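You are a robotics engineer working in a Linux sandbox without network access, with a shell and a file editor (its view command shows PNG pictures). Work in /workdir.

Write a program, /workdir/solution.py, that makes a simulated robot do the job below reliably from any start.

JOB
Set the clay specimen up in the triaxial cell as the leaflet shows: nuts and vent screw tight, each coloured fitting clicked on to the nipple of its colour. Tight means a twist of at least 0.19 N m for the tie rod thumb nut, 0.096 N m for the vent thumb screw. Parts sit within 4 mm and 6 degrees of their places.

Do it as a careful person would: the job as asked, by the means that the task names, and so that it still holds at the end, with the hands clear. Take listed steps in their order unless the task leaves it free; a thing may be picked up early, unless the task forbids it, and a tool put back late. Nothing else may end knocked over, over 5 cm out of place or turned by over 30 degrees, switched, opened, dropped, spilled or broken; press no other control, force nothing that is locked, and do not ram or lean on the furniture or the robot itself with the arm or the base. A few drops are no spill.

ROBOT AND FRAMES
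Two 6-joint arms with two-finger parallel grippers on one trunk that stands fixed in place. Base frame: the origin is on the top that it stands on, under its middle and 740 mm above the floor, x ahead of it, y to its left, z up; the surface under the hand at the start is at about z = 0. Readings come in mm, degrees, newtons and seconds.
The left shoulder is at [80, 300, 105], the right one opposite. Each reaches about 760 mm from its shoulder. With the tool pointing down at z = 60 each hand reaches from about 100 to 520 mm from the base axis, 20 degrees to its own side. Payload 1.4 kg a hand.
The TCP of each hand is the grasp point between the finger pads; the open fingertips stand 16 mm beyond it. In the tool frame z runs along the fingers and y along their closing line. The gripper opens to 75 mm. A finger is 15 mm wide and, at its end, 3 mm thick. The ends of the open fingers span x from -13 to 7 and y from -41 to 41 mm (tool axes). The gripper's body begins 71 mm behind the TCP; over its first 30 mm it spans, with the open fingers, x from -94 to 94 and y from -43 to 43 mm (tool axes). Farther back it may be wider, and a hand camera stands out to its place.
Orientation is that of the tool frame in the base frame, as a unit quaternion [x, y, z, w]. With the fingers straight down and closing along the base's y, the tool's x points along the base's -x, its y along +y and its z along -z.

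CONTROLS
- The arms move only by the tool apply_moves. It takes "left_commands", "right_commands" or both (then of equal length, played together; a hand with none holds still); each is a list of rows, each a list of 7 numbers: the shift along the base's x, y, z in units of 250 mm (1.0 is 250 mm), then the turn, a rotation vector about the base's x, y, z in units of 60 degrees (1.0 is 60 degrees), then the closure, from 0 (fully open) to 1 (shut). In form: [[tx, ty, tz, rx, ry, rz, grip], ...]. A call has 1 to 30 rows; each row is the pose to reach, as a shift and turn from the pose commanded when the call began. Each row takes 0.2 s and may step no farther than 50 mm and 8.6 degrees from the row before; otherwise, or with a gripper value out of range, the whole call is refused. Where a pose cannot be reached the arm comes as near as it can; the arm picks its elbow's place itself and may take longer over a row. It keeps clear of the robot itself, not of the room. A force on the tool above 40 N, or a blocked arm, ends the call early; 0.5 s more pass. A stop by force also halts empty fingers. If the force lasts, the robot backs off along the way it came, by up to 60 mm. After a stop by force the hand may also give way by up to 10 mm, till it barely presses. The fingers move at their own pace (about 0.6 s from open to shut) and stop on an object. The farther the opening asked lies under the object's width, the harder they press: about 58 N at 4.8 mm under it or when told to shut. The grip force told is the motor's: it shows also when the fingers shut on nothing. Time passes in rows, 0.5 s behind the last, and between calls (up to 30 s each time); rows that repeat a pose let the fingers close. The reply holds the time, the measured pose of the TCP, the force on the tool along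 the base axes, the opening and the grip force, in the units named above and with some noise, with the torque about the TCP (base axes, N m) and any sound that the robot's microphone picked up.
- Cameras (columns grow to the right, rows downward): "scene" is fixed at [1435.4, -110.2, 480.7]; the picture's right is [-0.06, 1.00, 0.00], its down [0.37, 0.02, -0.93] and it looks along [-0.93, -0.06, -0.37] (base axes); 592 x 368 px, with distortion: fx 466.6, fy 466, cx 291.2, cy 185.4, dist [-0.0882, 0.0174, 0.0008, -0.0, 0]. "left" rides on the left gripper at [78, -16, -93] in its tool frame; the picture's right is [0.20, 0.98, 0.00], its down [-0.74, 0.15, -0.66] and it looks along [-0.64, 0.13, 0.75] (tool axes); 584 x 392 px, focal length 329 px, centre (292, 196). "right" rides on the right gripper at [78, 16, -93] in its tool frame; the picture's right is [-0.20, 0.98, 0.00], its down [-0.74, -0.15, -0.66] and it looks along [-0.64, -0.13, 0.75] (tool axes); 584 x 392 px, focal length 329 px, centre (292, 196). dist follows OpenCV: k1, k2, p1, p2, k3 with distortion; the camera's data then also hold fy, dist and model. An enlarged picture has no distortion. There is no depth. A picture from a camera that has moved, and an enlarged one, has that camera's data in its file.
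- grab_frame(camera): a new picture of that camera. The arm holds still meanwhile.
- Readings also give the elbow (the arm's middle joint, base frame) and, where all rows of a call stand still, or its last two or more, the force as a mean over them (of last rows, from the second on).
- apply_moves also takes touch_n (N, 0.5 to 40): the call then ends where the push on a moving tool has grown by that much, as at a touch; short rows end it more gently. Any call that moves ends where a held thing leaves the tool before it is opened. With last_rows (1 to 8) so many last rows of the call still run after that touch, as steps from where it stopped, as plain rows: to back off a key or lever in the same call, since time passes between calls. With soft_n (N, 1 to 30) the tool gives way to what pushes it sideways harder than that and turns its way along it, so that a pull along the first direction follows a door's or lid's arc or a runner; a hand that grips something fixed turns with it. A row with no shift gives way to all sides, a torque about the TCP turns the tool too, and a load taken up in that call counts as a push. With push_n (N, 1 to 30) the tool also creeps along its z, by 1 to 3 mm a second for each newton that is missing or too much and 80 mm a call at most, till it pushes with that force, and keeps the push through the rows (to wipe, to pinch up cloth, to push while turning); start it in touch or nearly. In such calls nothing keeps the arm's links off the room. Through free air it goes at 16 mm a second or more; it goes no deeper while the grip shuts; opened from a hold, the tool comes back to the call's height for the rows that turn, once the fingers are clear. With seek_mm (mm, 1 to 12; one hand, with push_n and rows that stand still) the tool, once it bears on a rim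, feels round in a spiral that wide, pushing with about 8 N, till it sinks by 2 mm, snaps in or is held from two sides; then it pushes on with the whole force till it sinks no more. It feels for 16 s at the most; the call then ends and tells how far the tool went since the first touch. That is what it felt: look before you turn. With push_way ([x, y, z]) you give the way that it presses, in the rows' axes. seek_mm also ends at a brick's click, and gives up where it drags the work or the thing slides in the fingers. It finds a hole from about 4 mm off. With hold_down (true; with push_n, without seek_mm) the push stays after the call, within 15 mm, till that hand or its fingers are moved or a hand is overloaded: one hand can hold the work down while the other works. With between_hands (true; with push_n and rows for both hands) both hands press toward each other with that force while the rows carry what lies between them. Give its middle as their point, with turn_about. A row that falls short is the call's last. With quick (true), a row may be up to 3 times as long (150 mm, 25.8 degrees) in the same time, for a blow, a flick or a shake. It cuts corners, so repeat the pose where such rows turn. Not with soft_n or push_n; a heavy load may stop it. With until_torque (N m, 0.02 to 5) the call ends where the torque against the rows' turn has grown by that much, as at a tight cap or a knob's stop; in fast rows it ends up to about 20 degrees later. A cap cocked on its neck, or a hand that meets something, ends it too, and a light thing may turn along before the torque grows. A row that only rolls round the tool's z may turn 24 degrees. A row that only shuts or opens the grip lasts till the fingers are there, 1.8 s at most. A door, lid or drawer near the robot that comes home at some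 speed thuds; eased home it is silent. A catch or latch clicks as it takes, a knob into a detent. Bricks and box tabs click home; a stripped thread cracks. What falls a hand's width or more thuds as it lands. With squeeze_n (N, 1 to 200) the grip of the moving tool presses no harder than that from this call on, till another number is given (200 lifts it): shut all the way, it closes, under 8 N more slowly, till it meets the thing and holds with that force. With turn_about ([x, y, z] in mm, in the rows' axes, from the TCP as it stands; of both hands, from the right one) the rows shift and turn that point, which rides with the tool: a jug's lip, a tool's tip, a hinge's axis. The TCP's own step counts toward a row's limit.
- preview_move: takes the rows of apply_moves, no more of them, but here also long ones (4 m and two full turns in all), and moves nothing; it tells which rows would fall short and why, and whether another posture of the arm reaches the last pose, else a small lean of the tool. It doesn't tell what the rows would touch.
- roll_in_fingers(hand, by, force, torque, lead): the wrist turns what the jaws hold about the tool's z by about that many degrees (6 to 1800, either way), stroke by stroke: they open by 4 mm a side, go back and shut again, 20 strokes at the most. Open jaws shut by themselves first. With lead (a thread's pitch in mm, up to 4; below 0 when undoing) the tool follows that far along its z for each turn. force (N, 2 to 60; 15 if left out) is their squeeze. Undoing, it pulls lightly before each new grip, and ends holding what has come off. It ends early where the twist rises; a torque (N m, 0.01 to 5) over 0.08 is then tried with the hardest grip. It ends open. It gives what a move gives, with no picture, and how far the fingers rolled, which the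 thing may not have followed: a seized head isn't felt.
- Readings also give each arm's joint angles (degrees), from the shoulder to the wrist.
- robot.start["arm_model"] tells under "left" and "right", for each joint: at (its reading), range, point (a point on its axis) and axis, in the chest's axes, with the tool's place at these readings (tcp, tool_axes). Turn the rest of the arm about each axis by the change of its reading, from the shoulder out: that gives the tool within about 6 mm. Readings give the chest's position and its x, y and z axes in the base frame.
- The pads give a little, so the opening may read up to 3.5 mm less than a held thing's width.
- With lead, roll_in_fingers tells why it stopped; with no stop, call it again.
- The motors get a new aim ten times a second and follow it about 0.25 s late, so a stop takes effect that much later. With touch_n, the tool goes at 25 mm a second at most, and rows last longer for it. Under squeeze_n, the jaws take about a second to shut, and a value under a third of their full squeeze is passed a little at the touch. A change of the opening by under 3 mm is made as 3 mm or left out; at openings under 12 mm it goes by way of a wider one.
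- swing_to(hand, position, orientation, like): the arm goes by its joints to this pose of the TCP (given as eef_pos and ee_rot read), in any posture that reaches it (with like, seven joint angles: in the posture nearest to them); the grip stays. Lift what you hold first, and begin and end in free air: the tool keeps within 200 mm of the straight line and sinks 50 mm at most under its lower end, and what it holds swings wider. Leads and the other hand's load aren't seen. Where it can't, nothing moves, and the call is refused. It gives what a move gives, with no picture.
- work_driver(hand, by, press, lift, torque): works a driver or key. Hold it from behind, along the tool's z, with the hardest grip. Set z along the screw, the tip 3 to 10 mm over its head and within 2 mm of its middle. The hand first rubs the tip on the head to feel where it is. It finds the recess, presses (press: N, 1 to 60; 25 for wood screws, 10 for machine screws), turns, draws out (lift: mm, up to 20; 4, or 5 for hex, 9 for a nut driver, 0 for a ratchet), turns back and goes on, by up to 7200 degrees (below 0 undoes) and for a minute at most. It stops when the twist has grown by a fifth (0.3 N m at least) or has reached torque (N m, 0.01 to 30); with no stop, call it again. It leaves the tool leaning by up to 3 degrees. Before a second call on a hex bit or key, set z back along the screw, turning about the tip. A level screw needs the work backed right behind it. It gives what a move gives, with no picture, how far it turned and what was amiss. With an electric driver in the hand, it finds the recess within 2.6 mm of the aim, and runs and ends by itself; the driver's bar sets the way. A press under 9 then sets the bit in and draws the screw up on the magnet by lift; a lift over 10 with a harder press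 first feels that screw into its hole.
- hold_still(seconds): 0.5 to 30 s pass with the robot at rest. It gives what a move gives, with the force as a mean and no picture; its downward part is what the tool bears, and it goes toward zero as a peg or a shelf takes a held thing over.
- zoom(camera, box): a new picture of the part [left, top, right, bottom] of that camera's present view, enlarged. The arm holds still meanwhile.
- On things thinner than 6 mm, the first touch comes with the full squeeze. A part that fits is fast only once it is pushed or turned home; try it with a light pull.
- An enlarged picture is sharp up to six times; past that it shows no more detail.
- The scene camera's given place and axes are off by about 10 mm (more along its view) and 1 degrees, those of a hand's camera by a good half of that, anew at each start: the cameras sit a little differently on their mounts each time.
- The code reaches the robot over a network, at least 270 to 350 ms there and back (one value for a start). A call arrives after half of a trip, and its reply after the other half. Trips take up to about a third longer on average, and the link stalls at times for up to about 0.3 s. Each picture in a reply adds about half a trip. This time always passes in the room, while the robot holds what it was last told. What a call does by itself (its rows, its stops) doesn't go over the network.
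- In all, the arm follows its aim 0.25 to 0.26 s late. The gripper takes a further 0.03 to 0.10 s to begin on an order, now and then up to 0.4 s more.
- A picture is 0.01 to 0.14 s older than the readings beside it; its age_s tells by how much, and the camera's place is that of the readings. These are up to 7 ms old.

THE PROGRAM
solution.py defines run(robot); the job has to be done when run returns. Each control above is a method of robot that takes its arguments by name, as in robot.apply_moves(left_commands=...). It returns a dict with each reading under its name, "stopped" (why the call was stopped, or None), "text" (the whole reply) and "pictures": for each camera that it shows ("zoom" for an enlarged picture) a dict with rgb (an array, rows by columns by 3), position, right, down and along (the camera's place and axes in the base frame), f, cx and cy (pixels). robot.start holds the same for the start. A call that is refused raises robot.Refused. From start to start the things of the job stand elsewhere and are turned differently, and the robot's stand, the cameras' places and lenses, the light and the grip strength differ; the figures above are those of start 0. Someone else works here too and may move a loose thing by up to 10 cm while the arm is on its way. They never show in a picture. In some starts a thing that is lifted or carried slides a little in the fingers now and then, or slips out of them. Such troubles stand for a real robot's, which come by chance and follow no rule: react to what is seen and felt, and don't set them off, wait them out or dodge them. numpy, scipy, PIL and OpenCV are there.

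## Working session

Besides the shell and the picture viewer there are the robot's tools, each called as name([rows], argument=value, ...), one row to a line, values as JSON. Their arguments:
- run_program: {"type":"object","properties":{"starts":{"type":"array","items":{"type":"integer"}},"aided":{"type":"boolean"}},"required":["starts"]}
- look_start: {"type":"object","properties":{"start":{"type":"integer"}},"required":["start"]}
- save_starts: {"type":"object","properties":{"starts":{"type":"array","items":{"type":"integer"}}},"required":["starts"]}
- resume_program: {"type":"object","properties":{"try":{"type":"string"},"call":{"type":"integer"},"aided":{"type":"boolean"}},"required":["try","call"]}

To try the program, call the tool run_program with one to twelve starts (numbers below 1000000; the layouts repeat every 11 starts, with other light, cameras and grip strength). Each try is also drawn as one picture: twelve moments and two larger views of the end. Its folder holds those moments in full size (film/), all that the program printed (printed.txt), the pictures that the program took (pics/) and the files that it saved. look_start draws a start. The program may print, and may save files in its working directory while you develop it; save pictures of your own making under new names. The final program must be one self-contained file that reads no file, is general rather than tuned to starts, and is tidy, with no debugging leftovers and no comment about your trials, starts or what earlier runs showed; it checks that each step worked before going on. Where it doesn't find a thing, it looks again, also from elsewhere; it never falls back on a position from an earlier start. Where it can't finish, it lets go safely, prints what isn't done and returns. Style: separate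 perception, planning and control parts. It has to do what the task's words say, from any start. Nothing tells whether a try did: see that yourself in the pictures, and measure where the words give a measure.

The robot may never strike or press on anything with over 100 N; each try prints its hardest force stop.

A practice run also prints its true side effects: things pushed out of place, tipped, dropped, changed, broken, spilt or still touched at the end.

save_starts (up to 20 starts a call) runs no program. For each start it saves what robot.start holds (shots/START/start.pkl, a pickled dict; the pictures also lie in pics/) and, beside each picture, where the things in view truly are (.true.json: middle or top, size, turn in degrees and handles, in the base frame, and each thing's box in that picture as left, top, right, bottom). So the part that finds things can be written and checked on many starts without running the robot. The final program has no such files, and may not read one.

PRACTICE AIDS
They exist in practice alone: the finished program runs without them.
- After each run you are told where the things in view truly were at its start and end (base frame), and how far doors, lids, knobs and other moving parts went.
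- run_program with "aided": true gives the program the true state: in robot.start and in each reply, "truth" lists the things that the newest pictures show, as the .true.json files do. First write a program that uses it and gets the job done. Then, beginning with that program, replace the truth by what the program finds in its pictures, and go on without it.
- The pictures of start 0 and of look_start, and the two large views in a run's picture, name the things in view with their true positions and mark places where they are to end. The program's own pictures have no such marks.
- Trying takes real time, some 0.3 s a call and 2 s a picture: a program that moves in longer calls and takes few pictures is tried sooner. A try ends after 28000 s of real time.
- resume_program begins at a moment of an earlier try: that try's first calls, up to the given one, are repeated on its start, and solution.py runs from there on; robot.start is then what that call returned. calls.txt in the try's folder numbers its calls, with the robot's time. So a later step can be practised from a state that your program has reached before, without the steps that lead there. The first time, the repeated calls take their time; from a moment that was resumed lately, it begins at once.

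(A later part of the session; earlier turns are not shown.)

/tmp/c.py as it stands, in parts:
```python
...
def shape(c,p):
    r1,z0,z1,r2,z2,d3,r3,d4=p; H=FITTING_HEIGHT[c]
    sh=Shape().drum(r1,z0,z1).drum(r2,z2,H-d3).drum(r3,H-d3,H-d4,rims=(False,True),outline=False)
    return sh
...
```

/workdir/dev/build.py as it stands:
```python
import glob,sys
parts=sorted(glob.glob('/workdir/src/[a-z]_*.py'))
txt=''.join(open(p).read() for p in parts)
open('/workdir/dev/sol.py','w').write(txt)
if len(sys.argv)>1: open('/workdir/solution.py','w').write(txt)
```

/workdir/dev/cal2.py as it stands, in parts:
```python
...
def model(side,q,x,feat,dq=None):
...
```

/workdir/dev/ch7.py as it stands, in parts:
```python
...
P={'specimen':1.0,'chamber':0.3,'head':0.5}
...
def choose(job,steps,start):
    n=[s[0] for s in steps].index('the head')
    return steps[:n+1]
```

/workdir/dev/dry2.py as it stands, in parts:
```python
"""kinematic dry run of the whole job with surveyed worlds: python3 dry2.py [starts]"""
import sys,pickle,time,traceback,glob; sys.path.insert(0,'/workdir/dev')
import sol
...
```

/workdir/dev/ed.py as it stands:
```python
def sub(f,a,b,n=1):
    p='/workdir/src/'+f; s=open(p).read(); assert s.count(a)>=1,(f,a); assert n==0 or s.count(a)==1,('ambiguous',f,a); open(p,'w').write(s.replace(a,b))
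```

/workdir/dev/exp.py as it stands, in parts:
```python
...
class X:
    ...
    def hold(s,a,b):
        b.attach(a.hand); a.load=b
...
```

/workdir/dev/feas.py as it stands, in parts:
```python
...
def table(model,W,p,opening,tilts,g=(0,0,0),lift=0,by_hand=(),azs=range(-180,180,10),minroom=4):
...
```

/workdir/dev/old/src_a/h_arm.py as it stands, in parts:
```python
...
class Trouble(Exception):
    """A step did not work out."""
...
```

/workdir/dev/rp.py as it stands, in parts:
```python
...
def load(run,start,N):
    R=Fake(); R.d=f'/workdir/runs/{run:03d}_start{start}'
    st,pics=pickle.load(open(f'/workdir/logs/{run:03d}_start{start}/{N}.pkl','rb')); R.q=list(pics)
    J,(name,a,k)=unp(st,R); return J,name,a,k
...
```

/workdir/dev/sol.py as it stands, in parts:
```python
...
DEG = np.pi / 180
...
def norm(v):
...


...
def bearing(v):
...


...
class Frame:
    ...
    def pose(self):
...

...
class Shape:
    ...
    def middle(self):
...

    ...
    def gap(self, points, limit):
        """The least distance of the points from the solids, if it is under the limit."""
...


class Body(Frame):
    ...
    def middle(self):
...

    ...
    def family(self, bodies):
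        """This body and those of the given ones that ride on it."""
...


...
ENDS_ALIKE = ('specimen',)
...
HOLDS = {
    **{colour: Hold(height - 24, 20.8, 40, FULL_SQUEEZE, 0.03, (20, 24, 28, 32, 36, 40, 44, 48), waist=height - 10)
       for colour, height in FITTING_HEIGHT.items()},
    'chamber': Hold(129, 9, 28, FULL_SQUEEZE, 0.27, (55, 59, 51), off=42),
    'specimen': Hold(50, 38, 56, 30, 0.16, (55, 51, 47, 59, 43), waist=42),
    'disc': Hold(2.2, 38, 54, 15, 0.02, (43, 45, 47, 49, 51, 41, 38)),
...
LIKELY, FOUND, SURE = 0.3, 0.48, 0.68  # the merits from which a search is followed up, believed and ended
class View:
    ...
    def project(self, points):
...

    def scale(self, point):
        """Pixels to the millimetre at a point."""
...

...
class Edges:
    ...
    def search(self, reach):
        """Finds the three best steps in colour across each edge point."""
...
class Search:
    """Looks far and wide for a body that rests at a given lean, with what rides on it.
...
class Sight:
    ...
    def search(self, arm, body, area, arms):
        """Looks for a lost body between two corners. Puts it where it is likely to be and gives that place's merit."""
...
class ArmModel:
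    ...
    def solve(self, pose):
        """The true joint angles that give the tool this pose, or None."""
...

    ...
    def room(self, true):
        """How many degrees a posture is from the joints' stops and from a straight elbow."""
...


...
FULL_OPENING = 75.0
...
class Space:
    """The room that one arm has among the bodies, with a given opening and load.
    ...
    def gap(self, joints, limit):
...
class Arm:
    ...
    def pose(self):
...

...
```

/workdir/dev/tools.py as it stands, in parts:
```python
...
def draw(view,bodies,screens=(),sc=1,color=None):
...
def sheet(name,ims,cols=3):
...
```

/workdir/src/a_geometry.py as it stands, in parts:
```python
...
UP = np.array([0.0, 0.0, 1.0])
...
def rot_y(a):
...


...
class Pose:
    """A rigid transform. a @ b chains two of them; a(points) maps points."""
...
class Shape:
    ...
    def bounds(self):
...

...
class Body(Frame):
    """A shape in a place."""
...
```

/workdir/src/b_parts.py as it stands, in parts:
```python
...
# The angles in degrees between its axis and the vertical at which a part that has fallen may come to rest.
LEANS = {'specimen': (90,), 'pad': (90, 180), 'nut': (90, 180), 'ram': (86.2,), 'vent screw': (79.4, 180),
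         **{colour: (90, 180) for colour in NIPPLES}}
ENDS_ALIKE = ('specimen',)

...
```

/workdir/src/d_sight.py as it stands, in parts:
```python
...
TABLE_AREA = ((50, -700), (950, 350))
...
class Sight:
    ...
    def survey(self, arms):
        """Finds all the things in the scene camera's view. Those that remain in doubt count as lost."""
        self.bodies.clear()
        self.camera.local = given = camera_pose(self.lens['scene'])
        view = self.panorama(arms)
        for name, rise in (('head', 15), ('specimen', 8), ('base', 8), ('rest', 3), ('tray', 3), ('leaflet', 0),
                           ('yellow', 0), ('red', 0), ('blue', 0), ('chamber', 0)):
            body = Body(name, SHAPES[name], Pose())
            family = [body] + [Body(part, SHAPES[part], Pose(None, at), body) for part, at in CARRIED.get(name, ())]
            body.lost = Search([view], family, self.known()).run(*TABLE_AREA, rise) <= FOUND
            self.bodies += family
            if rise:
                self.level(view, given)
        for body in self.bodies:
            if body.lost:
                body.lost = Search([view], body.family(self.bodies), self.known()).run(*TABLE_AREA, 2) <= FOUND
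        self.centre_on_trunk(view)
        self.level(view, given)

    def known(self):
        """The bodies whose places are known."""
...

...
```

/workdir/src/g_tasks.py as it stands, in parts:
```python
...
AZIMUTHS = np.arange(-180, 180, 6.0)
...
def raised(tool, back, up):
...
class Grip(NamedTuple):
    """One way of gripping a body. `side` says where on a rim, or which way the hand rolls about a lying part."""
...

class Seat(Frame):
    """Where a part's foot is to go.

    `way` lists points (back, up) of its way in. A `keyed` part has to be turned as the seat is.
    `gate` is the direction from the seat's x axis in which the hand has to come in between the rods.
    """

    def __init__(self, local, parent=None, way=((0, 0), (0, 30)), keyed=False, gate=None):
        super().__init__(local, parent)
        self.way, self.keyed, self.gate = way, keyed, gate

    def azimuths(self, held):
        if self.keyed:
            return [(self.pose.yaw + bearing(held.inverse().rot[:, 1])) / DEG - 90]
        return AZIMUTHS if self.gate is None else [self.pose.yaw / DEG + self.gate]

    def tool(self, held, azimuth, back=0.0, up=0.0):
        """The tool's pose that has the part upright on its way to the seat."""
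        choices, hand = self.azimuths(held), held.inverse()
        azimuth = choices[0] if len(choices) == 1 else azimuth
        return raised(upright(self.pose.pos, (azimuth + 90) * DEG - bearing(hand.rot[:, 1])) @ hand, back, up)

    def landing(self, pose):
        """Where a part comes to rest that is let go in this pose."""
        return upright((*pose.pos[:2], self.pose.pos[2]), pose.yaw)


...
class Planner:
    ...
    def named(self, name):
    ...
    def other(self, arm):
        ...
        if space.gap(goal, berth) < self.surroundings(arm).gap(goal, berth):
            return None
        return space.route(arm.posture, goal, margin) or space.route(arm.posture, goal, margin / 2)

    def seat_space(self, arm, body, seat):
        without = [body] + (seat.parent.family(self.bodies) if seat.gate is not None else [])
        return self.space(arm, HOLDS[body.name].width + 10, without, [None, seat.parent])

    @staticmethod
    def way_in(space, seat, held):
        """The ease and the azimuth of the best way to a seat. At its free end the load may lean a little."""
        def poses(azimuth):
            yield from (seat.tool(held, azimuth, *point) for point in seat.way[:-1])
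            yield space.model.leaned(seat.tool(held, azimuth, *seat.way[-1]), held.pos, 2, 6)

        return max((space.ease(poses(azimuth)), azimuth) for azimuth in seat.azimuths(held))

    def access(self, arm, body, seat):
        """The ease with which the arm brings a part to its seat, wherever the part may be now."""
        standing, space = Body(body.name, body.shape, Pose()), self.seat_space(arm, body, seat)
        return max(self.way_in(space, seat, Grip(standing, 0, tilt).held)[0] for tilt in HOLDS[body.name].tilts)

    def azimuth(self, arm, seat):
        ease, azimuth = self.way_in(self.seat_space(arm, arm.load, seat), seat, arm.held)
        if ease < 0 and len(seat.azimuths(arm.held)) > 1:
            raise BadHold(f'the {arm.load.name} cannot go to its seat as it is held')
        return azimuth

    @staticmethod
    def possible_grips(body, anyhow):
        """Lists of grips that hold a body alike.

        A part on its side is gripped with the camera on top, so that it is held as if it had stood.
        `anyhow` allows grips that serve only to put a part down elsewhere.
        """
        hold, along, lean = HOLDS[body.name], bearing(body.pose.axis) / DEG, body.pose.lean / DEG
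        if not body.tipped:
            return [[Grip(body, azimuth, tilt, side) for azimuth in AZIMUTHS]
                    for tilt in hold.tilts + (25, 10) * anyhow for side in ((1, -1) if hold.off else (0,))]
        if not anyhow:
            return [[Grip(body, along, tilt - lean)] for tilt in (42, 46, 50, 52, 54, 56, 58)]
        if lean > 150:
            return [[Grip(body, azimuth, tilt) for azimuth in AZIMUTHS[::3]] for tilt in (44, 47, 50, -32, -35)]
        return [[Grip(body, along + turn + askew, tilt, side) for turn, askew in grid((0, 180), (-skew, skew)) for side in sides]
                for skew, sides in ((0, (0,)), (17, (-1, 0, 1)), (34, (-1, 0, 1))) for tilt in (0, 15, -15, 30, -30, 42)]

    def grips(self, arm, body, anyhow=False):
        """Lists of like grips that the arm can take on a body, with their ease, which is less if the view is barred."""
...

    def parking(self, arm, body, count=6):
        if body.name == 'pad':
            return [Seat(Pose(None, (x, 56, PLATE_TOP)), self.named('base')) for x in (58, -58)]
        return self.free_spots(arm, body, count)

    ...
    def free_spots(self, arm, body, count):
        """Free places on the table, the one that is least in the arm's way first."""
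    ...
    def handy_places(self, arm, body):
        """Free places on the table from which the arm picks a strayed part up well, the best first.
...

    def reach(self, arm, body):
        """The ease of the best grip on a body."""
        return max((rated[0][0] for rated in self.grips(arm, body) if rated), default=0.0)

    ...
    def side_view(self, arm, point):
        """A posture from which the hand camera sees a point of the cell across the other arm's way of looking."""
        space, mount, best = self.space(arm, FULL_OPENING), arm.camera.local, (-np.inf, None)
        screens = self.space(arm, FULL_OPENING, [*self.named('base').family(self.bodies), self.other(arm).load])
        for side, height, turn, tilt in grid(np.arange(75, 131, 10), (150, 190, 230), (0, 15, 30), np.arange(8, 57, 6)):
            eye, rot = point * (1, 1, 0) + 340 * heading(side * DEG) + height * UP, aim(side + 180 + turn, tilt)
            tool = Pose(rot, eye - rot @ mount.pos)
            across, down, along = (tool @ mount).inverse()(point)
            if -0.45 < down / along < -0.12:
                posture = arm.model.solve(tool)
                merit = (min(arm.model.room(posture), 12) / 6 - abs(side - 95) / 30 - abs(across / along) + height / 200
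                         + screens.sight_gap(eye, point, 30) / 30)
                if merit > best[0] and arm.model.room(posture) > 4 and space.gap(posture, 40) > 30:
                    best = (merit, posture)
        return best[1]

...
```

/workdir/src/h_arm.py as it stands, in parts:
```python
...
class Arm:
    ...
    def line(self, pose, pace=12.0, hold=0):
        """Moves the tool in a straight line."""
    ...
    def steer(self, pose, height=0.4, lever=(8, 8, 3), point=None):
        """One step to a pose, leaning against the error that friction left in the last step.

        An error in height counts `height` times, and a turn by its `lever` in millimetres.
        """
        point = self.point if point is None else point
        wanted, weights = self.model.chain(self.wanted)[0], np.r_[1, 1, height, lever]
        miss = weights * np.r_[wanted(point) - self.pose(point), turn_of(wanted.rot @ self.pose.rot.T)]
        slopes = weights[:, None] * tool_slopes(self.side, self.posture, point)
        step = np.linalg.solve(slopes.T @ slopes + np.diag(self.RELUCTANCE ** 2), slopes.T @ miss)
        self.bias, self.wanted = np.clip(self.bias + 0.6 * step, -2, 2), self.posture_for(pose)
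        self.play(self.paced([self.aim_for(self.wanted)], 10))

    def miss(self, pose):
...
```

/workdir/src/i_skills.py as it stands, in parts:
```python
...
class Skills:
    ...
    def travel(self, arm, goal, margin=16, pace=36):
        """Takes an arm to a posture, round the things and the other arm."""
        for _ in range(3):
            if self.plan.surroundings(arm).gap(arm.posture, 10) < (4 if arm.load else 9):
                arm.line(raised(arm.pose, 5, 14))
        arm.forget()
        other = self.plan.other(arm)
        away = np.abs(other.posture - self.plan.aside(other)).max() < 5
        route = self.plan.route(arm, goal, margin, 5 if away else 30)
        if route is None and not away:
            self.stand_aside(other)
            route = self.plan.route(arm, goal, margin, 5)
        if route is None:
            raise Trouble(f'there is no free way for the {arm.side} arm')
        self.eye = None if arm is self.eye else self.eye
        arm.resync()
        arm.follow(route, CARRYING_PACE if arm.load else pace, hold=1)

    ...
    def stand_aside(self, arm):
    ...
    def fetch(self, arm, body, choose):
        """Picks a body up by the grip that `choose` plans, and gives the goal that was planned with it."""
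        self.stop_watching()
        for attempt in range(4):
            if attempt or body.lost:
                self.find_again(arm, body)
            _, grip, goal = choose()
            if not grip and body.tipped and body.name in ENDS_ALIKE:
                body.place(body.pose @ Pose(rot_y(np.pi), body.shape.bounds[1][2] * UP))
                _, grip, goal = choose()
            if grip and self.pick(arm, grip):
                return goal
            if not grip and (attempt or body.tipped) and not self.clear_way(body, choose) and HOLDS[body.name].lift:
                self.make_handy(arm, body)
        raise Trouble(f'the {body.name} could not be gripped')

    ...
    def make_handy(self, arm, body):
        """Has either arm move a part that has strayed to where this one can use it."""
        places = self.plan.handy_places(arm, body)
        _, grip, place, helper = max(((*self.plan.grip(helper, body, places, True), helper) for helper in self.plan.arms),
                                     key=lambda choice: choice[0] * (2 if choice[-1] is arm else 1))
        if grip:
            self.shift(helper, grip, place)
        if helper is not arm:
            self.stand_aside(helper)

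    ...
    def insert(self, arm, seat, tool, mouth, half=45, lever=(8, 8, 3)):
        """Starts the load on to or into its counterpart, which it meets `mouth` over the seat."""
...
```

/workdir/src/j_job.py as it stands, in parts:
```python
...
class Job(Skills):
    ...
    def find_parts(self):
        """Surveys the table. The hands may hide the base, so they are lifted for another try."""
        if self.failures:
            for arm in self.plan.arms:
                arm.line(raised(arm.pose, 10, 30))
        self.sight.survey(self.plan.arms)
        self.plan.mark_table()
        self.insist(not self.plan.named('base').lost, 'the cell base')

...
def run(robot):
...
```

View /workdir/runs/076_start398/film.png

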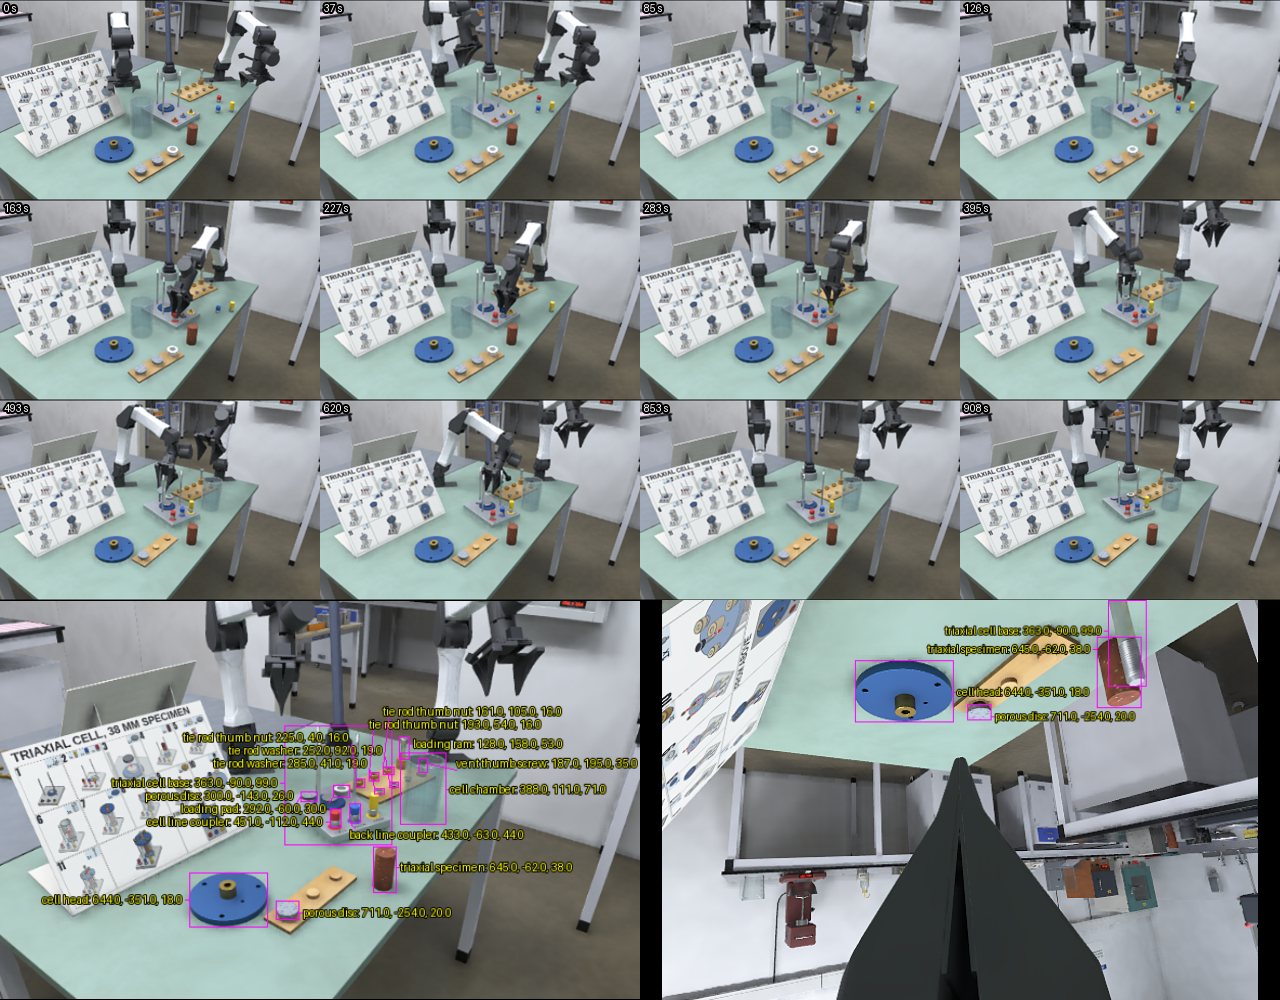

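```bash
cd /workdir; cat > /tmp/e1.py <<'EOF'
import sys; sys.path.insert(0,'/workdir/dev')
from ed import sub
sub('i_skills.py',"        if route is None and not away:\n","        if route is None and not away and other.load is None:\n")
sub('h_arm.py','''        point = self.point if point is None else point
''','''        if norm(self.miss(pose)) > 45:
            raise Trouble(f'the {self.side} hand is not where it should be')
        point = self.point if point is None else point
''')
sub('g_tasks.py','''        space, mount, best = self.space(arm, FULL_OPENING), arm.camera.local, (-np.inf, None)
        screens = self.space(arm, FULL_OPENING, [*self.named('base').family(self.bodies), self.other(arm).load])
''','''        other, mount, best = self.other(arm), arm.camera.local, (-np.inf, None)
        space = Space(arm.model, [*self.bodies, other.palm, *other.links], FULL_OPENING)
        screens = self.space(arm, FULL_OPENING, [*self.named('base').family(self.bodies), other.load])
''')
sub('g_tasks.py',"space.gap(posture, 40) > 30:\n                    best","space.gap(posture, 40) > 32:\n                    best")
sub('d_sight.py','''            body.lost = Search([view], family, self.known()).run(*TABLE_AREA, rise) <= FOUND
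''','''            enough = LIKELY if name == 'base' else FOUND  # its many edges leave no doubt, even with a colour hidden
            body.lost = Search([view], family, self.known()).run(*TABLE_AREA, rise) <= enough
''')
sub('j_job.py','''        """Surveys the table. The hands may hide the base, so they are lifted for another try."""
        if self.failures:
            for arm in self.plan.arms:
                arm.line(raised(arm.pose, 10, 30))
''','''        """Surveys the table. The hands may hide the base, so they are moved for the next tries."""
        for arm in self.plan.arms:
            if self.failures == 1:
                arm.line(raised(arm.pose, 10, 30))
            elif self.failures == 2:
                self.stand_aside(arm)
''')
EOF
python3 /tmp/e1.py; python3 dev/build.py; cd dev; cat dry2.py | head -120; grep -n "ok" /tmp/d3.txt | wc -l
```

```text
"""kinematic dry run of the whole job with surveyed worlds: python3 dry2.py [starts]"""
import sys,pickle,time,traceback,glob; sys.path.insert(0,'/workdir/dev')
import sol
from sol import *
np.set_printoptions(precision=1,suppress=True,linewidth=170)
M=pickle.load(open('/workdir/dev/models.pkl','rb'))
class Rb:
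    class Refused(Exception): pass
    def __init__(s,st): s.start=pickle.load(open(f'/workdir/shots/{st%11}/start.pkl','rb')); s.t=0; s.calls=0
J=None; V='-v' in sys.argv
def play(a,aims,closures=None,**o):
    if not len(aims): return
    k=3 if o.get('quick') else 1; P=[tool_pose(a.side,q) for q in [a.aim]+list(aims)]
    for p,q in zip(P,P[1:]):
        d,t=apart(p,q); assert d<=50*k and t<=8.6*k,('row',d,t)
    if closures: a.closure=closures[-1]
    a.aim=aims[-1]; a.robot.t+=len(aims)*.2+.9; a.robot.calls+=1
    a.joints=a.model.reading(a.wanted,a.weight,a.push); a.opening=75*(1-a.closure)
    if a.opening<1: a.opening=a.width if a.load else HOLDS[J.tgt.name].width-1.5
    if 'until_torque' in o: a.joints=a.aim=aims[0]; a.locate(); a.wanted=a.posture; raise Stopped('torque')
    a.heard='snap'; a.torque=np.array([0,0,.3]); a.locate()
Arm.play=play; Arm.pause=lambda a,s:None; Arm.resync=lambda a:None
for n in('look','in_hand','place_hand'): setattr(Sight,n,lambda *a,**k:True)
def find_again(s,a,b): raise Trouble('find_again '+b.name)
Skills.find_again=find_again
def wrap_(cls,name,show):
    f=getattr(cls,name)
    def g(s,*a,**k):
        r=f(s,*a,**k); show(s,a,r); return r
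    setattr(cls,name,g)
OUT=[]
def gs(r): return 'NONE' if r[1] is None else f'{r[0]:.2f} az{r[1].azimuth:.0f} t{r[1].tilt}'+(f' s{r[1].side}' if r[1].side else '')
wrap_(Planner,'grip',lambda s,a,r:OUT.append(gs(r)+(f' @{r[2].pose.pos[:2].round()}' if r[2] and not r[2].parent else '')))
wrap_(Planner,'slide',lambda s,a,r:OUT.append(gs(r)+(f' {a[1].pose.pos[:2].round()},{a[1].pose.yaw/DEG:.0f}->{r[2].pos[:2].round()},{r[2].yaw/DEG:.0f}' if r[2] else '')))
wrap_(Planner,'azimuth',lambda s,a,r:OUT.append(f'->az{r:.0f}'))
wrap_(Planner,'arc',lambda s,a,r:OUT.append(f'arc{r and tuple(map(int,r))}'))
wrap_(Planner,'side_view',lambda s,a,r:OUT.append('EYE'+('none' if r is None else str(a[0].model.chain(r)[0].pos.round()) if V else '')))
wrap_(Planner,'hook',lambda s,a,r:OUT.append(f'hook{len(r[0])} tilt{np.arccos(-r[0][0].axis[2])/DEG:.0f} {r[1].pos[:2].round()},{r[1].yaw/DEG:.0f}'))
wrap_(Skills,'stand_aside',lambda s,a,r:OUT.append('aside'))
RT={}
def timed(n):
    f=getattr(Space,n)
    def g(s,*a):
        t=time.process_time(); r=f(s,*a); t=time.process_time()-t
        if n=='random_route' or r is None or t>4 or (V and s.loaded):
            z='' if not(r and s.loaded) else ' z'+','.join(f'{(s.model.chain(q)[0]@s.movers[-1][1]).pos[2]:.0f}' for q in r[::2])
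            OUT.append(f'<{n[:3]}{"L"*s.loaded} {r and len(r)} {t:.0f}s{z}>'); RT[n]=1
        return r
    setattr(Space,n,g)
if __name__=='__main__': timed('lattice_route'); timed('random_route')
co=Skills.close_on
def close_on(s,a,g): s.tgt=g.body; return co(s,a,g)
Skills.close_on=close_on
st=Skills.straddle
def straddle(s,a,b): s.tgt=b; return st(s,a,b)
Skills.straddle=straddle
def setup(s):
    global J
    rb=Rb(s); J=Job(rb); W,cam,_=pickle.load(open(f'/workdir/dev/sw{s}.pkl','rb'))
    for b in W: b.shape=SHAPES[b.name]; b.home=Frame(b.local,b.parent); b.lost=False
    J.sight.bodies+=W+[Body('rods',SHAPES['rods'],Pose(),next(b for b in W if b.name=='base'))]
    for a in(J.left,J.right): a.model,a.camera.local=M[s,a.side]; a.locate(); a.wanted=a.posture
    J.plan.mark_table(); J.rest_home=J.plan.named('rest').pose; J.stand_aside(J.right); OUT.clear(); return J
if __name__=='__main__':
  for s in [int(x) for x in sys.argv[1:] if x[0]!='-'] or range(11,22):
    J=setup(s); T=time.process_time(); print('== layout',s%11)
    for name,*step in J.steps()[4:]:
        t=time.process_time(); OUT.clear(); err=''
        try: step[0](*step[1:])
        except Trouble as e: err='!!! '+str(e)+' '+'>'.join(f'{f.name}' for f in traceback.extract_tb(e.__traceback__)[1:])
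        except Exception: traceback.print_exc(); err='!!! crash'
        if V or err or '-p' in sys.argv or any(o[0]=='<' for o in OUT): print(f'  {name}: {time.process_time()-t:.0f}s',*OUT,err,flush=True)
        if err: break
    else: J.withdraw()
    print('  cpu',round(time.process_time()-T),'sim',round(J.right.robot.t),'calls',J.right.robot.calls,flush=True)
49
```

```bash
cd /workdir; sed -n '/class Shape/,/^class Frame/p' src/a_geometry.py | grep -nE "def |\"\"\"" | head -50; cat dev/dbg4.py; sed -n '1,200p' dev/dry4.py | tail -45
```

```text
2:    """Upright cylinders and convex blocks, with the edges that they show in a picture."""
4:    def __init__(self, opaque=True, turns=False):
15:    def paint(self, colour, points):
19:    def drum(self, radius, foot, top, at=(0, 0), rims=(True, True), bore=0.0, outline=True):
28:    def rim(self, radius, height, at=(0, 0)):
32:    def block(self, corners):
39:    def box(self, low, high, edges=True):
46:    def edge_points(self, eye, focal, spacing):
47:        """Points about `spacing` pixels apart on the edges, with tangents and edge numbers."""
50:        def count(length, middle, least, most):
73:    def hides(self, eye, points, grow):
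74:        """Which points the solids, grown by `grow`, hide from the eye."""
97:    def distance(self, points):
98:        """How far the points lie outside the solids (negative inside)."""
111:    def skin(self):
112:        """Points a few millimetres apart along the blocks' ridges and round the cylinders."""
125:    def bounds(self):
129:    def middle(self):
133:    def extent(self):
136:    def gap(self, points, limit):
137:        """The least distance of the points from the solids, if it is under the limit."""
144:    """A shape in a place."""
146:    def __init__(self, name, shape, local, parent=None):
153:    def middle(self):
157:    def strayed(self):
158:        """Whether it is lost, or what it rides on is."""
162:    def at_home(self):
166:    def tipped(self):
170:    def footprint(self):
171:        """The point under its middle at the height of what it rests on."""
174:    def family(self, bodies):
175:        """This body and those of the given ones that ride on it."""
180:    """A step did not work out."""
import sys; sys.path.insert(0,'/workdir/dev')
from dry4 import *
def upto(seed,stop):
    J,rng=make(seed)
    for name,step,*args in J.steps()[4:]:
        if name==stop: return J
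        J.carry_out(step,*args)
def why(J,arm,poses,space):
    o=[]
    for p in poses:
        q=arm.model.solve(p); o.append('far' if q is None else f'r{arm.model.room(q):.0f}g{space.gap(q,30):.0f}')
    return o
def blockers(J,arm,q,opening,without=()):
    return q is not None and {b.name:round(g) for b in [*J.sight.bodies,*J.plan.other(arm).links,J.plan.other(arm).palm] if b not in without and (g:=Space(arm.model,[b],opening,by_hand=[None]).gap(q,25))<20}
    while 1:
        done=[J.plan.named('trunk')]
        for n,(lo,hi) in RNG.items():
            b=J.plan.named(n)
            for _ in range(30):
                x,y,t=rng.uniform(lo,hi); b.place(upright((x,y,0),t*DEG))
                if all(gap(b,o)>(20 if n in NIPPLES or o.name=='trunk' else 27) for o in done): break
            else: break
            b.home=Frame(b.local,b.parent); done.append(b)
        else: break
    J.plan.mark_table(); J.rest_home=J.plan.named('rest').pose; return J,rng
wrap_(Skills,'make_handy',lambda s,a,r:OUT.append('HANDY'))
wrap_(Skills,'put_back',lambda s,a,r:OUT.append('BACK'))
S={}
cl=Skills.close_on
def close_on(s,a,g):
    b=g.body
    if b.name==S.get('move') and b.parent is None:
        S['move']=None; old=b.pose
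        for _ in range(50):
            b.place(old.shifted(S['rng'].uniform(50,85)*heading(S['rng'].uniform(0,7))))
            if all(gap(b,o)>15 for o in s.sight.bodies if o is not b and o.parent is None) and s.plan.inland(b.pose.pos)>0: break
        else: b.place(old)
        OUT.append(f'MOVED {b.name} {b.pose.pos[:2].round()}'); S['log']=OUT[-1]; return False
    return cl(s,a,g)
Skills.close_on=close_on
if __name__=='__main__':
  A=[int(x) for x in sys.argv[1:] if x[0]!='-']
  for seed in (range(*A) if len(A)==2 and '-l' not in sys.argv else A):
    J,rng=make(seed); T=time.process_time(); lines=[]; ok='ok'; S.update(rng=rng,log='',move='-m' in sys.argv and rng.choice(['specimen','chamber','head','red','blue','yellow','specimen','chamber']))
    lay=' '.join(f'{n[:4]}{J.plan.named(n).pose.pos[:2].round().astype(int)}'+(f'{J.plan.named(n).pose.yaw/DEG:.0f}' if n in('base','rest','tray','head') else '') for n in RNG)
    for name,step,*args in J.steps()[4:]:
        t=time.process_time(); OUT.clear(); err=''
        def f(*a):
            try: step(*a)
            except Exception as e:
                OUT.append('!'+str(e))
                if not isinstance(e,Trouble): traceback.print_exc()
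                raise
        try: J.carry_out(f,*args)
        except Exception as e: err=ok='FAILED'
        if V or err or any(o[0]=='!' or o=='HANDY' for o in OUT): lines.append(f"  {name}: {time.process_time()-t:.0f}s "+" ".join(OUT)[:400 if V else 150]+' '+err)
        if err: break
    print('==',seed,ok,S['log'],f'cpu{time.process_time()-T:.0f}',*([lay] if ok!='ok' or V else []),flush=True)
    for l in lines: print(l,flush=True)
```

```bash
cd /workdir; python3 - <<'EOF'
import sys; sys.path.insert(0,'/workdir/dev')
from ed import sub
sub('b_parts.py',"LEANS = {'specimen': (90,), 'pad'","LEANS = {'specimen': (90,), 'chamber': (90,), 'pad'")
sub('b_parts.py',"ENDS_ALIKE = ('specimen',)","ENDS_ALIKE = ('specimen', 'chamber')")
EOF
python3 dev/build.py; for s in 396 399 401; do grep -A4 -E "chamber slipped" logs/076_start$s/log.txt | grep -m2 search | cut -c1-100; done
cd dev; cat > t2.py <<'EOF'
from rp import *
ims=[]
for x in sys.argv[1:]:
    run,st,N=map(int,x.split(':'))
    J,name,a,k=load(run,st,N); S=J.sight; V=[]
    i0=Search.__init__
    def init(s,views,*r): V[:]=views; i0(s,views,*r)
    Search.__init__=init
    r0=Search.run
    def run_(s,*a,**k):
        m=r0(s,*a,**k); b=s.body; print('   ',round(m,2),np.round(b.middle),round(b.pose.lean/DEG),round(bearing(b.pose.axis)/DEG)); return m
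    Search.run=run_
    m=S.search(*a); b=a[1]; print(x,round(m,2),b.middle.round(),a[2].round().tolist())
    Search.__init__=i0; Search.run=r0
    for v in V:
        im=draw(v,[b],S.bodies); c=v.project(b.middle).astype(int); h=int(v.scale(b.middle)*(b.shape.extent+45))
        im=cv2.getRectSubPix(im,(int(2.8*h),2*h),tuple(map(float,c))); ims.append(cv2.resize(im,(420,300),interpolation=cv2.INTER_AREA))
sheet('a',ims,4)
EOF
```

```text
  search#16 c220 0.24 [0.91] 13s chamber[0. 0. 0.]0
  search#17 c235 0.24 [0.89] 13s chamber[0. 0. 0.]0
  search#63 c679 0.23 [0.91] 12s chamber[0. 0. 0.]0
  search#64 c694 0.24 [0.93] 12s chamber[0. 0. 0.]0
  search#57 c605 0.19 [0.94] 12s chamber[0. 0. 0.]0
  search#58 c620 0.2 [0.94] 13s chamber[0. 0. 0.]0
```

```bash
cd /workdir/dev; timeout 560 python3 t2.py 76:396:16 76:396:17 76:399:63 76:399:64 76:401:57 76:401:58
```

```text
    0.24 [ 539. -258.   71.] 0 -115
    0.5 [ 554. -211.   45.] 90 47
76:396:16 0.47 [ 554. -211.   45.] [[285.0, -390.0], [545.0, -130.0]]
    0.24 [ 539. -258.   71.] 0 -178
    0.51 [ 554. -211.   45.] 90 47
76:396:17 0.48 [ 554. -211.   45.] [[245.0, -430.0], [585.0, -90.0]]
    0.23 [392. 189.  71.] 0 -144
    0.61 [385. 156.  45.] 90 -63
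76:399:63 0.58 [385. 156.  45.] [[309.0, -75.0], [569.0, 185.0]]
    0.24 [391. 190.  71.] 0 -120
    0.65 [385. 156.  45.] 90 -63
76:399:64 0.62 [385. 156.  45.] [[269.0, -115.0], [609.0, 225.0]]
    0.19 [516. 107.  71.] 0 -85
    0.66 [453. 136.  46.] 90 -67
76:401:57 0.63 [453. 136.  46.] [[281.0, -77.0], [541.0, 183.0]]
    0.2 [516. 107.  71.] 0 -87
    0.66 [453. 136.  46.] 90 -67
76:401:58 0.63 [453. 136.  46.] [[241.0, -117.0], [581.0, 223.0]]
```

View /workdir/v/a.png

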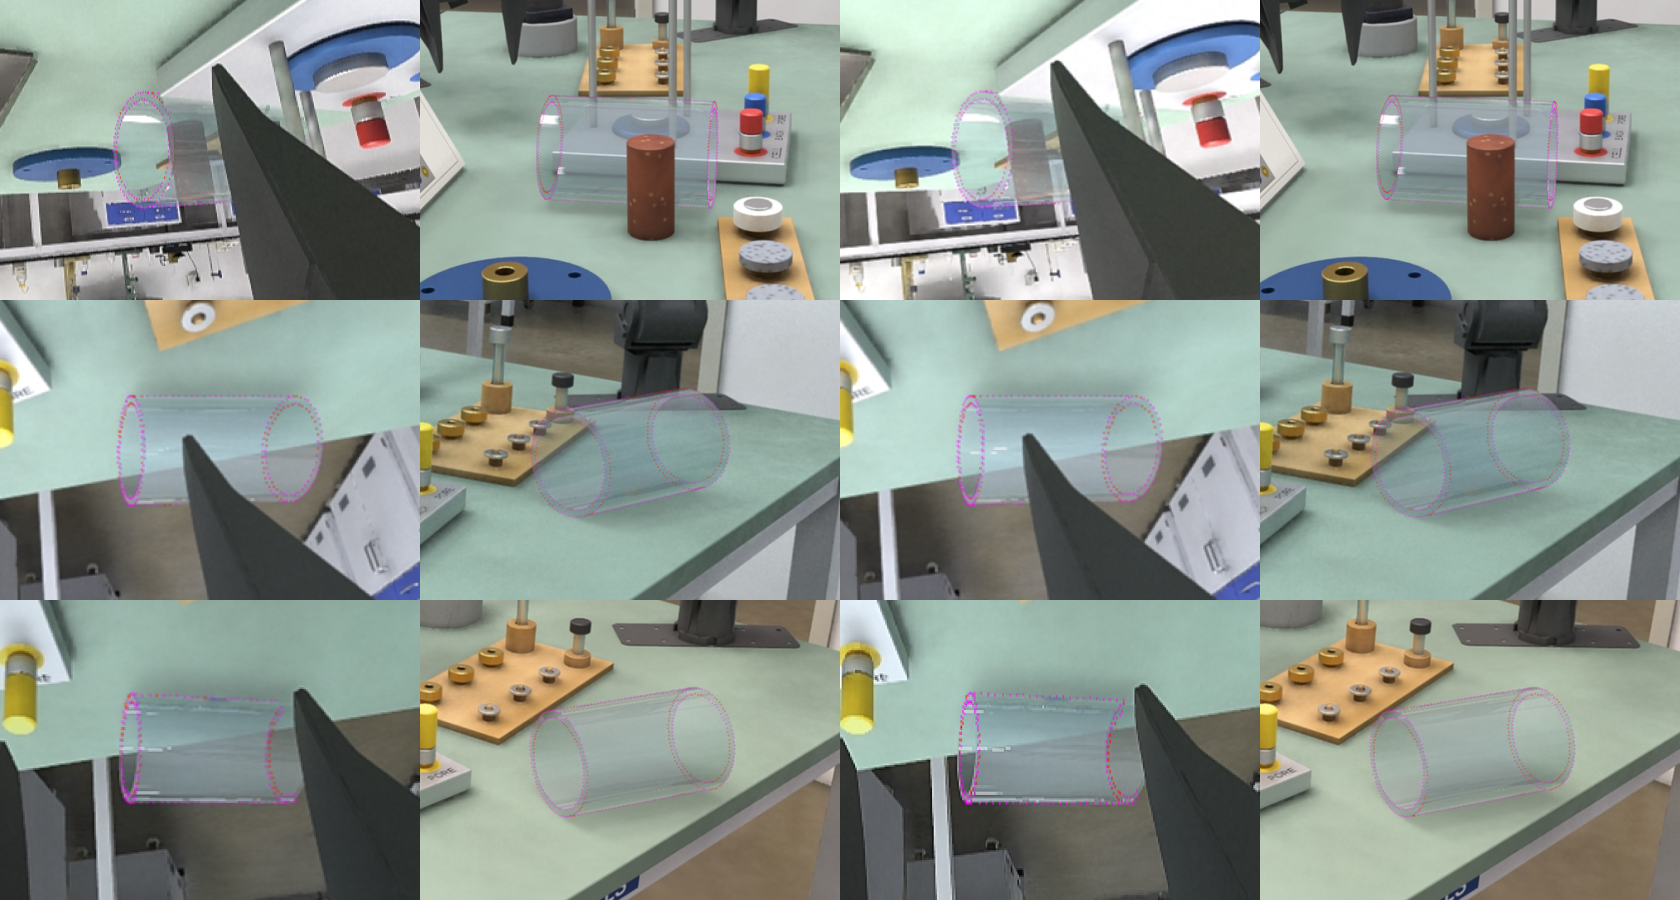

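```bash
cd /workdir; grep -n -A3 "^def unit" src/a_geometry.py; grep -n -A14 "def leaned" src/f_hand.py; cat > /tmp/e2.py <<'EOF'
import sys; sys.path.insert(0,'/workdir/dev')
from ed import sub
sub('g_tasks.py','''class Seat(Frame):
''','''class RimGrip(Grip):
    """A grip on the rim of a tube that lies on its side, with the angles in the tube's own frame."""
    askew = 0.0

    @property
    def standing(self):
        return Grip(Body(self.body.name, self.body.shape, Pose()), self.azimuth, self.tilt, self.side)

    @property
    def point(self):
        return self.body.pose(self.standing.point)

    def tool(self, share=0.0):
        return self.body.pose @ self.standing.tool(share)


class Seat(Frame):
''')
sub('g_tasks.py','''        if not anyhow:
            return [[Grip(body, along, tilt - lean)]''','''        if hold.off:
            return [[RimGrip(body, azimuth, tilt, side) for azimuth in AZIMUTHS[::2]]
                    for tilt in (50, 35, 60, 20, -20, -35, -50) for side in (1, -1) if anyhow]
        if not anyhow:
            return [[Grip(body, along, tilt - lean)]''')
sub('g_tasks.py','''        if not body.tipped:
            return self.free_spots(arm, body, 6)
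''','''        if not body.tipped or HOLDS[body.name].off:
            return self.free_spots(arm, body, 6)
''')
sub('g_tasks.py','''    def parking(self, arm, body, count=6):
''','''    @staticmethod
    def either_end(body, choose):
        """The plan that `choose` makes. A lying part whose ends are alike gets for its top the end that suits best."""
        plan, start = choose(), body.pose
        if body.tipped and body.name in ENDS_ALIKE and plan[0] < 0.4:
            body.place(start @ Pose(rot_y(np.pi), body.shape.bounds[1][2] * UP))
            other = choose()
            if other[0] > plan[0]:
                return other
            body.place(start)
        return plan

    def parking(self, arm, body, count=6):
''')
sub('i_skills.py','''            _, grip, goal = choose()
            if not grip and body.tipped and body.name in ENDS_ALIKE:
                body.place(body.pose @ Pose(rot_y(np.pi), body.shape.bounds[1][2] * UP))
                _, grip, goal = choose()
''','''            _, grip, goal = self.plan.either_end(body, choose)
''')
sub('i_skills.py','''        places = self.plan.handy_places(arm, body)
        _, grip, place, helper = max(((*self.plan.grip(helper, body, places, True), helper) for helper in self.plan.arms),
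                                     key=lambda choice: choice[0] * (2 if choice[-1] is arm else 1))
''','''        places = self.plan.handy_places(arm, body)
        _, grip, place, helper = self.plan.either_end(body, lambda: self.plan.helper(arm, body, places))
''')
sub('g_tasks.py','''    def reach(self, arm, body):
''','''    def helper(self, arm, body, places):
        """The ease, the grip, the place and the arm, preferably this one, for moving a body to one of the places."""
        return max(((*self.grip(helper, body, places, True), helper) for helper in self.arms),
                   key=lambda choice: choice[0] * (2 if choice[-1] is arm else 1))

    def reach(self, arm, body):
''')
EOF
python3 /tmp/e2.py; python3 dev/build.py; cd dev; cat > t3.py <<'EOF'
from rp import *
import time
for x in sys.argv[1:]:
    run,st,N=map(int,x.split(':'))
    J,name,a,k=load(run,st,N); S=J.sight; m=S.search(*a); b=a[1]; b.lost=False; P=J.plan
    pickle.dump(b.pose,open(f'/tmp/pose{st}.pkl','wb'))
    print(x,round(m,2),b.middle.round(),round(bearing(b.pose.axis)/DEG))
    places=P.handy_places(J.right,b); print([p.pose.pos[:2].round().tolist() for p in places][:6])
    for end in(0,1):
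        for arm in P.arms:
            t=time.time(); o=[]
            for rated in P.grips(arm,b,True):
                if rated:
                    g=rated[0][1]; w=max(P.way_in(P.seat_space(arm,b,s),s,g.held)[0] for s in places[:6])
                    o.append(f't{g.tilt}s{g.side}:{rated[0][0]:.2f}/{w:.2f}')
            print(' ',end,arm.side,*o,f'{time.time()-t:.0f}s')
        b.place(b.pose@Pose(rot_y(np.pi),b.shape.bounds[1][2]*UP))
EOF
timeout 560 python3 t3.py 76:396:17 76:399:63 76:401:57
```

```text
46:def unit(v):
47-    return np.asarray(v, float) / max(norm(v), 1e-12)
48-
49-
120:    def leaned(self, pose, point, room, most):
121-        """A pose, leaned outward about a point of the tool till the joints have this room, by `most` degrees at most."""
122-        crosswise = unit(np.cross(pose.pos - arm_root(self.side), UP))
123-        for lean in range(most + 1):
124-            leaned = pose.turned(lean * DEG * crosswise, pose(point))
125-            if self.room(self.solve(leaned)) > room:
126-                break
127-        return leaned
128-
129-    def reading(self, true, load=0.0, push=0.0):
130-        """What the joints read, play aside, at these true angles."""
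131-        joints = true - self.zeros
132-        for _ in range(20):
133-            miss = true - self.true_joints(joints, self.factors(joints, load=load, push=push))
134-            joints = joints + miss
76:396:17 0.48 [ 554. -211.   45.] 47
[[405.0, 85.0], [360.0, 115.0], [315.0, 145.0], [270.0, 175.0], [225.0, 205.0], [165.0, 220.0]]
  0 left 0s
  0 right 0s
  1 left 0s
  1 right 0s
76:399:63 0.58 [385. 156.  45.] -63
[[420.0, 130.0], [375.0, 160.0], [330.0, 190.0], [480.0, 70.0], [525.0, 40.0], [570.0, -5.0]]
  0 left 0s
  0 right t50s1:0.42/1.00 t60s1:0.70/1.00 t-35s-1:0.22/0.25 t-50s-1:0.16/0.48 1s
  1 left t50s1:0.23/1.00 t50s-1:0.35/1.00 t35s1:0.21/1.00 t35s-1:0.41/1.00 t60s1:0.11/1.00 t60s-1:0.27/1.00 t20s1:0.01/1.00 t20s-1:0.32/1.00 t-20s1:0.17/0.42 t-20s-1:0.42/0.44 t-35s1:0.66/0.67 t-35s-1:0.66/0.67 t-50s1:0.78/0.63 t-50s-1:0.77/0.64 3s
  1 right 0s
76:401:57 0.63 [453. 136.  46.] -67
[[375.0, 145.0], [420.0, 115.0], [330.0, 175.0], [600.0, -35.0], [555.0, 10.0], [510.0, 55.0]]
  0 left 0s
  0 right t50s1:0.28/1.00 t60s1:0.68/1.00 t-35s-1:0.60/0.23 t-50s-1:0.69/0.52 1s
  1 left t50s1:0.12/1.00 t50s-1:0.46/0.99 t35s1:0.04/1.00 t35s-1:0.47/0.99 t60s1:0.05/1.00 t60s-1:0.39/1.00 t20s-1:0.36/0.99 t-20s1:0.49/0.43 t-20s-1:0.39/0.42 t-35s1:0.69/0.67 t-35s-1:0.66/0.66 t-50s1:0.79/0.63 t-50s-1:0.79/0.63 2s
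  1 right 0s
```

```bash
cd /workdir/dev; cat > t4.py <<'EOF'
from rp import *
J,name,a,k=load(76,396,17); b=a[1]; b.place(pickle.load(open('/tmp/pose396.pkl','rb'))); b.lost=False; P=J.plan; arm=J.right
def blockers(q,opening,without=()):
    return {x.name:round(g) for x in J.sight.bodies if x not in without and (g:=Space(arm.model,[x],opening,by_hand=[None,b]).gap(q,25))<8}
b.place(b.pose@Pose(rot_y(np.pi),b.shape.bounds[1][2]*UP))
print(b.pose.rot.round(2),b.pose.pos)
sp=P.space(arm,28,by_hand=[None,b,None])
for t in(50,-35,-50):
  for az in range(-180,180,30):
    for side in(1,-1):
        g=RimGrip(b,az,t,side); qs=[arm.model.solve(g.tool(s)) for s in(0,1)]; r=[round(arm.model.room(q)) for q in qs]
        if min(r)>-8: print(t,az,side,g.point.round(),r,[round(sp.gap(q,20)) for q in qs],blockers(qs[0],28),blockers(qs[1],28))
EOF
timeout 200 python3 t4.py
```

```text
[[ 0.   -0.73 -0.68]
 [ 0.    0.68 -0.73]
 [ 1.    0.    0.  ]] [ 603.21 -158.07   45.2 ]
50 -150 1 [ 542. -277.   66.] [-5, 1] [14, -31] {} {'leaflet': -31}
50 -120 1 [ 530. -267.   82.] [7, 10] [2, -33] {'leaflet': 2} {'leaflet': -33}
50 -120 -1 [ 500. -238.    9.] [5, 8] [-31, -30] {'head': -31, 'specimen': -31, 'base': -31, 'rods': -31, 'rest': -31, 'disc': -31, 'pad': -31, 'tray': -31, 'nut': -31, 'washer': -31, 'ram': -31, 'vent screw': -31, 'leaflet': -31, 'yellow': -31, 'red': -31, 'blue': -31, 'chamber': -31, 'trunk': -31} {'head': -24, 'specimen': -24, 'base': -24, 'rods': -24, 'rest': -24, 'disc': -24, 'pad': -24, 'tray': -24, 'nut': -24, 'washer': -24, 'ram': -24, 'vent screw': -24, 'leaflet': -30, 'yellow': -24, 'red': -24, 'blue': -24, 'chamber': -24, 'trunk': -24}
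-35 -60 1 [ 500. -238.   82.] [15, 3] [3, -31] {'leaflet': 3} {'leaflet': -31}
-35 -60 -1 [ 530. -267.    9.] [7, -1] [-36, -45] {'head': -6, 'specimen': -6, 'base': -6, 'rods': -6, 'rest': -6, 'disc': -6, 'pad': -6, 'tray': -6, 'nut': -6, 'washer': -6, 'ram': -6, 'vent screw': -6, 'leaflet': -36, 'yellow': -6, 'red': -6, 'blue': -6, 'chamber': -6, 'trunk': -6} {'head': -13, 'specimen': -13, 'base': -13, 'rods': -13, 'rest': -13, 'disc': -13, 'pad': -13, 'tray': -13, 'nut': -13, 'washer': -13, 'ram': -13, 'vent screw': -13, 'leaflet': -45, 'yellow': -13, 'red': -13, 'blue': -13, 'chamber': -13, 'trunk': -13}
-35 -30 1 [ 489. -227.   66.] [31, 29] [6, -19] {'leaflet': 6} {'leaflet': -19}
-35 -30 -1 [ 542. -277.   24.] [29, 28] [-12, -39] {'leaflet': -12} {'head': 5, 'specimen': 5, 'base': 5, 'rods': 5, 'rest': 5, 'disc': 5, 'pad': 5, 'tray': 5, 'nut': 5, 'washer': 5, 'ram': 5, 'vent screw': 5, 'leaflet': -39, 'yellow': 5, 'red': 5, 'blue': 5, 'chamber': 5, 'trunk': 5}
-35 0 1 [ 484. -224.   45.] [49, 44] [-7, -15] {'leaflet': -7} {'leaflet': -15}
-35 0 -1 [ 546. -281.   45.] [45, 40] [-5, -44] {'leaflet': -5} {'leaflet': -44}
-35 30 1 [ 489. -227.   24.] [34, 25] [-15, -21] {'head': 1, 'specimen': 1, 'base': -2, 'rods': -3, 'rest': 1, 'disc': 1, 'pad': 1, 'tray': 1, 'nut': 1, 'washer': 1, 'ram': 1, 'vent screw': 1, 'leaflet': -15, 'yellow': 1, 'red': 1, 'blue': 1, 'chamber': 1, 'trunk': 1} {'head': -12, 'specimen': -12, 'base': -12, 'rods': -12, 'rest': -12, 'disc': -12, 'pad': -12, 'tray': -12, 'nut': -12, 'washer': -12, 'ram': -12, 'vent screw': -12, 'leaflet': -21, 'yellow': -12, 'red': -12, 'blue': -12, 'chamber': -12, 'trunk': -12}
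-35 30 -1 [ 542. -277.   66.] [51, 43] [2, -48] {'leaflet': 2} {'leaflet': -48}
-35 60 1 [ 500. -238.    9.] [17, 9] [-24, -32] {'head': -24, 'specimen': -24, 'base': -24, 'rods': -24, 'rest': -24, 'disc': -24, 'pad': -24, 'tray': -24, 'nut': -24, 'washer': -24, 'ram': -24, 'vent screw': -24, 'leaflet': -24, 'yellow': -24, 'red': -24, 'blue': -24, 'chamber': -24, 'trunk': -24} {'head': -32, 'specimen': -32, 'base': -32, 'rods': -32, 'rest': -32, 'disc': -32, 'pad': -32, 'tray': -32, 'nut': -32, 'washer': -32, 'ram': -32, 'vent screw': -32, 'leaflet': -32, 'yellow': -32, 'red': -32, 'blue': -32, 'chamber': -32, 'trunk': -32}
-35 60 -1 [ 530. -267.   82.] [32, 24] [5, -47] {'leaflet': 5} {'leaflet': -47}
-50 -30 1 [ 489. -227.   66.] [26, 26] [20, -27] {} {'leaflet': -27}
-50 -30 -1 [ 542. -277.   24.] [13, 17] [-4, -46] {'leaflet': -4} {'leaflet': -46}
-50 0 1 [ 484. -224.   45.] [61, 58] [14, -14] {} {'leaflet': -14}
-50 0 -1 [ 546. -281.   45.] [51, 53] [17, -41] {} {'leaflet': -41}
-50 30 1 [ 489. -227.   24.] [44, 34] [-7, -13] {'base': -2, 'rods': -7, 'leaflet': 1} {'leaflet': -13}
-50 30 -1 [ 542. -277.   66.] [61, 51] [20, -36] {} {'leaflet': -36}
-50 60 1 [ 500. -238.    9.] [29, 19] [-14, -16] {'head': -4, 'specimen': -4, 'base': -11, 'rods': -14, 'rest': -4, 'disc': -4, 'pad': -4, 'tray': -4, 'nut': -4, 'washer': -4, 'ram': -4, 'vent screw': -4, 'leaflet': -8, 'yellow': -4, 'red': -4, 'blue': -4, 'chamber': -4, 'trunk': -4} {'head': -12, 'specimen': -12, 'base': -12, 'rods': -12, 'rest': -12, 'disc': -12, 'pad': -12, 'tray': -12, 'nut': -12, 'washer': -12, 'ram': -12, 'vent screw': -12, 'leaflet': -16, 'yellow': -12, 'red': -12, 'blue': -12, 'chamber': -12, 'trunk': -12}
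-50 60 -1 [ 530. -267.   82.] [38, 29] [-4, -38] {'rods': -4} {'leaflet': -38}
```

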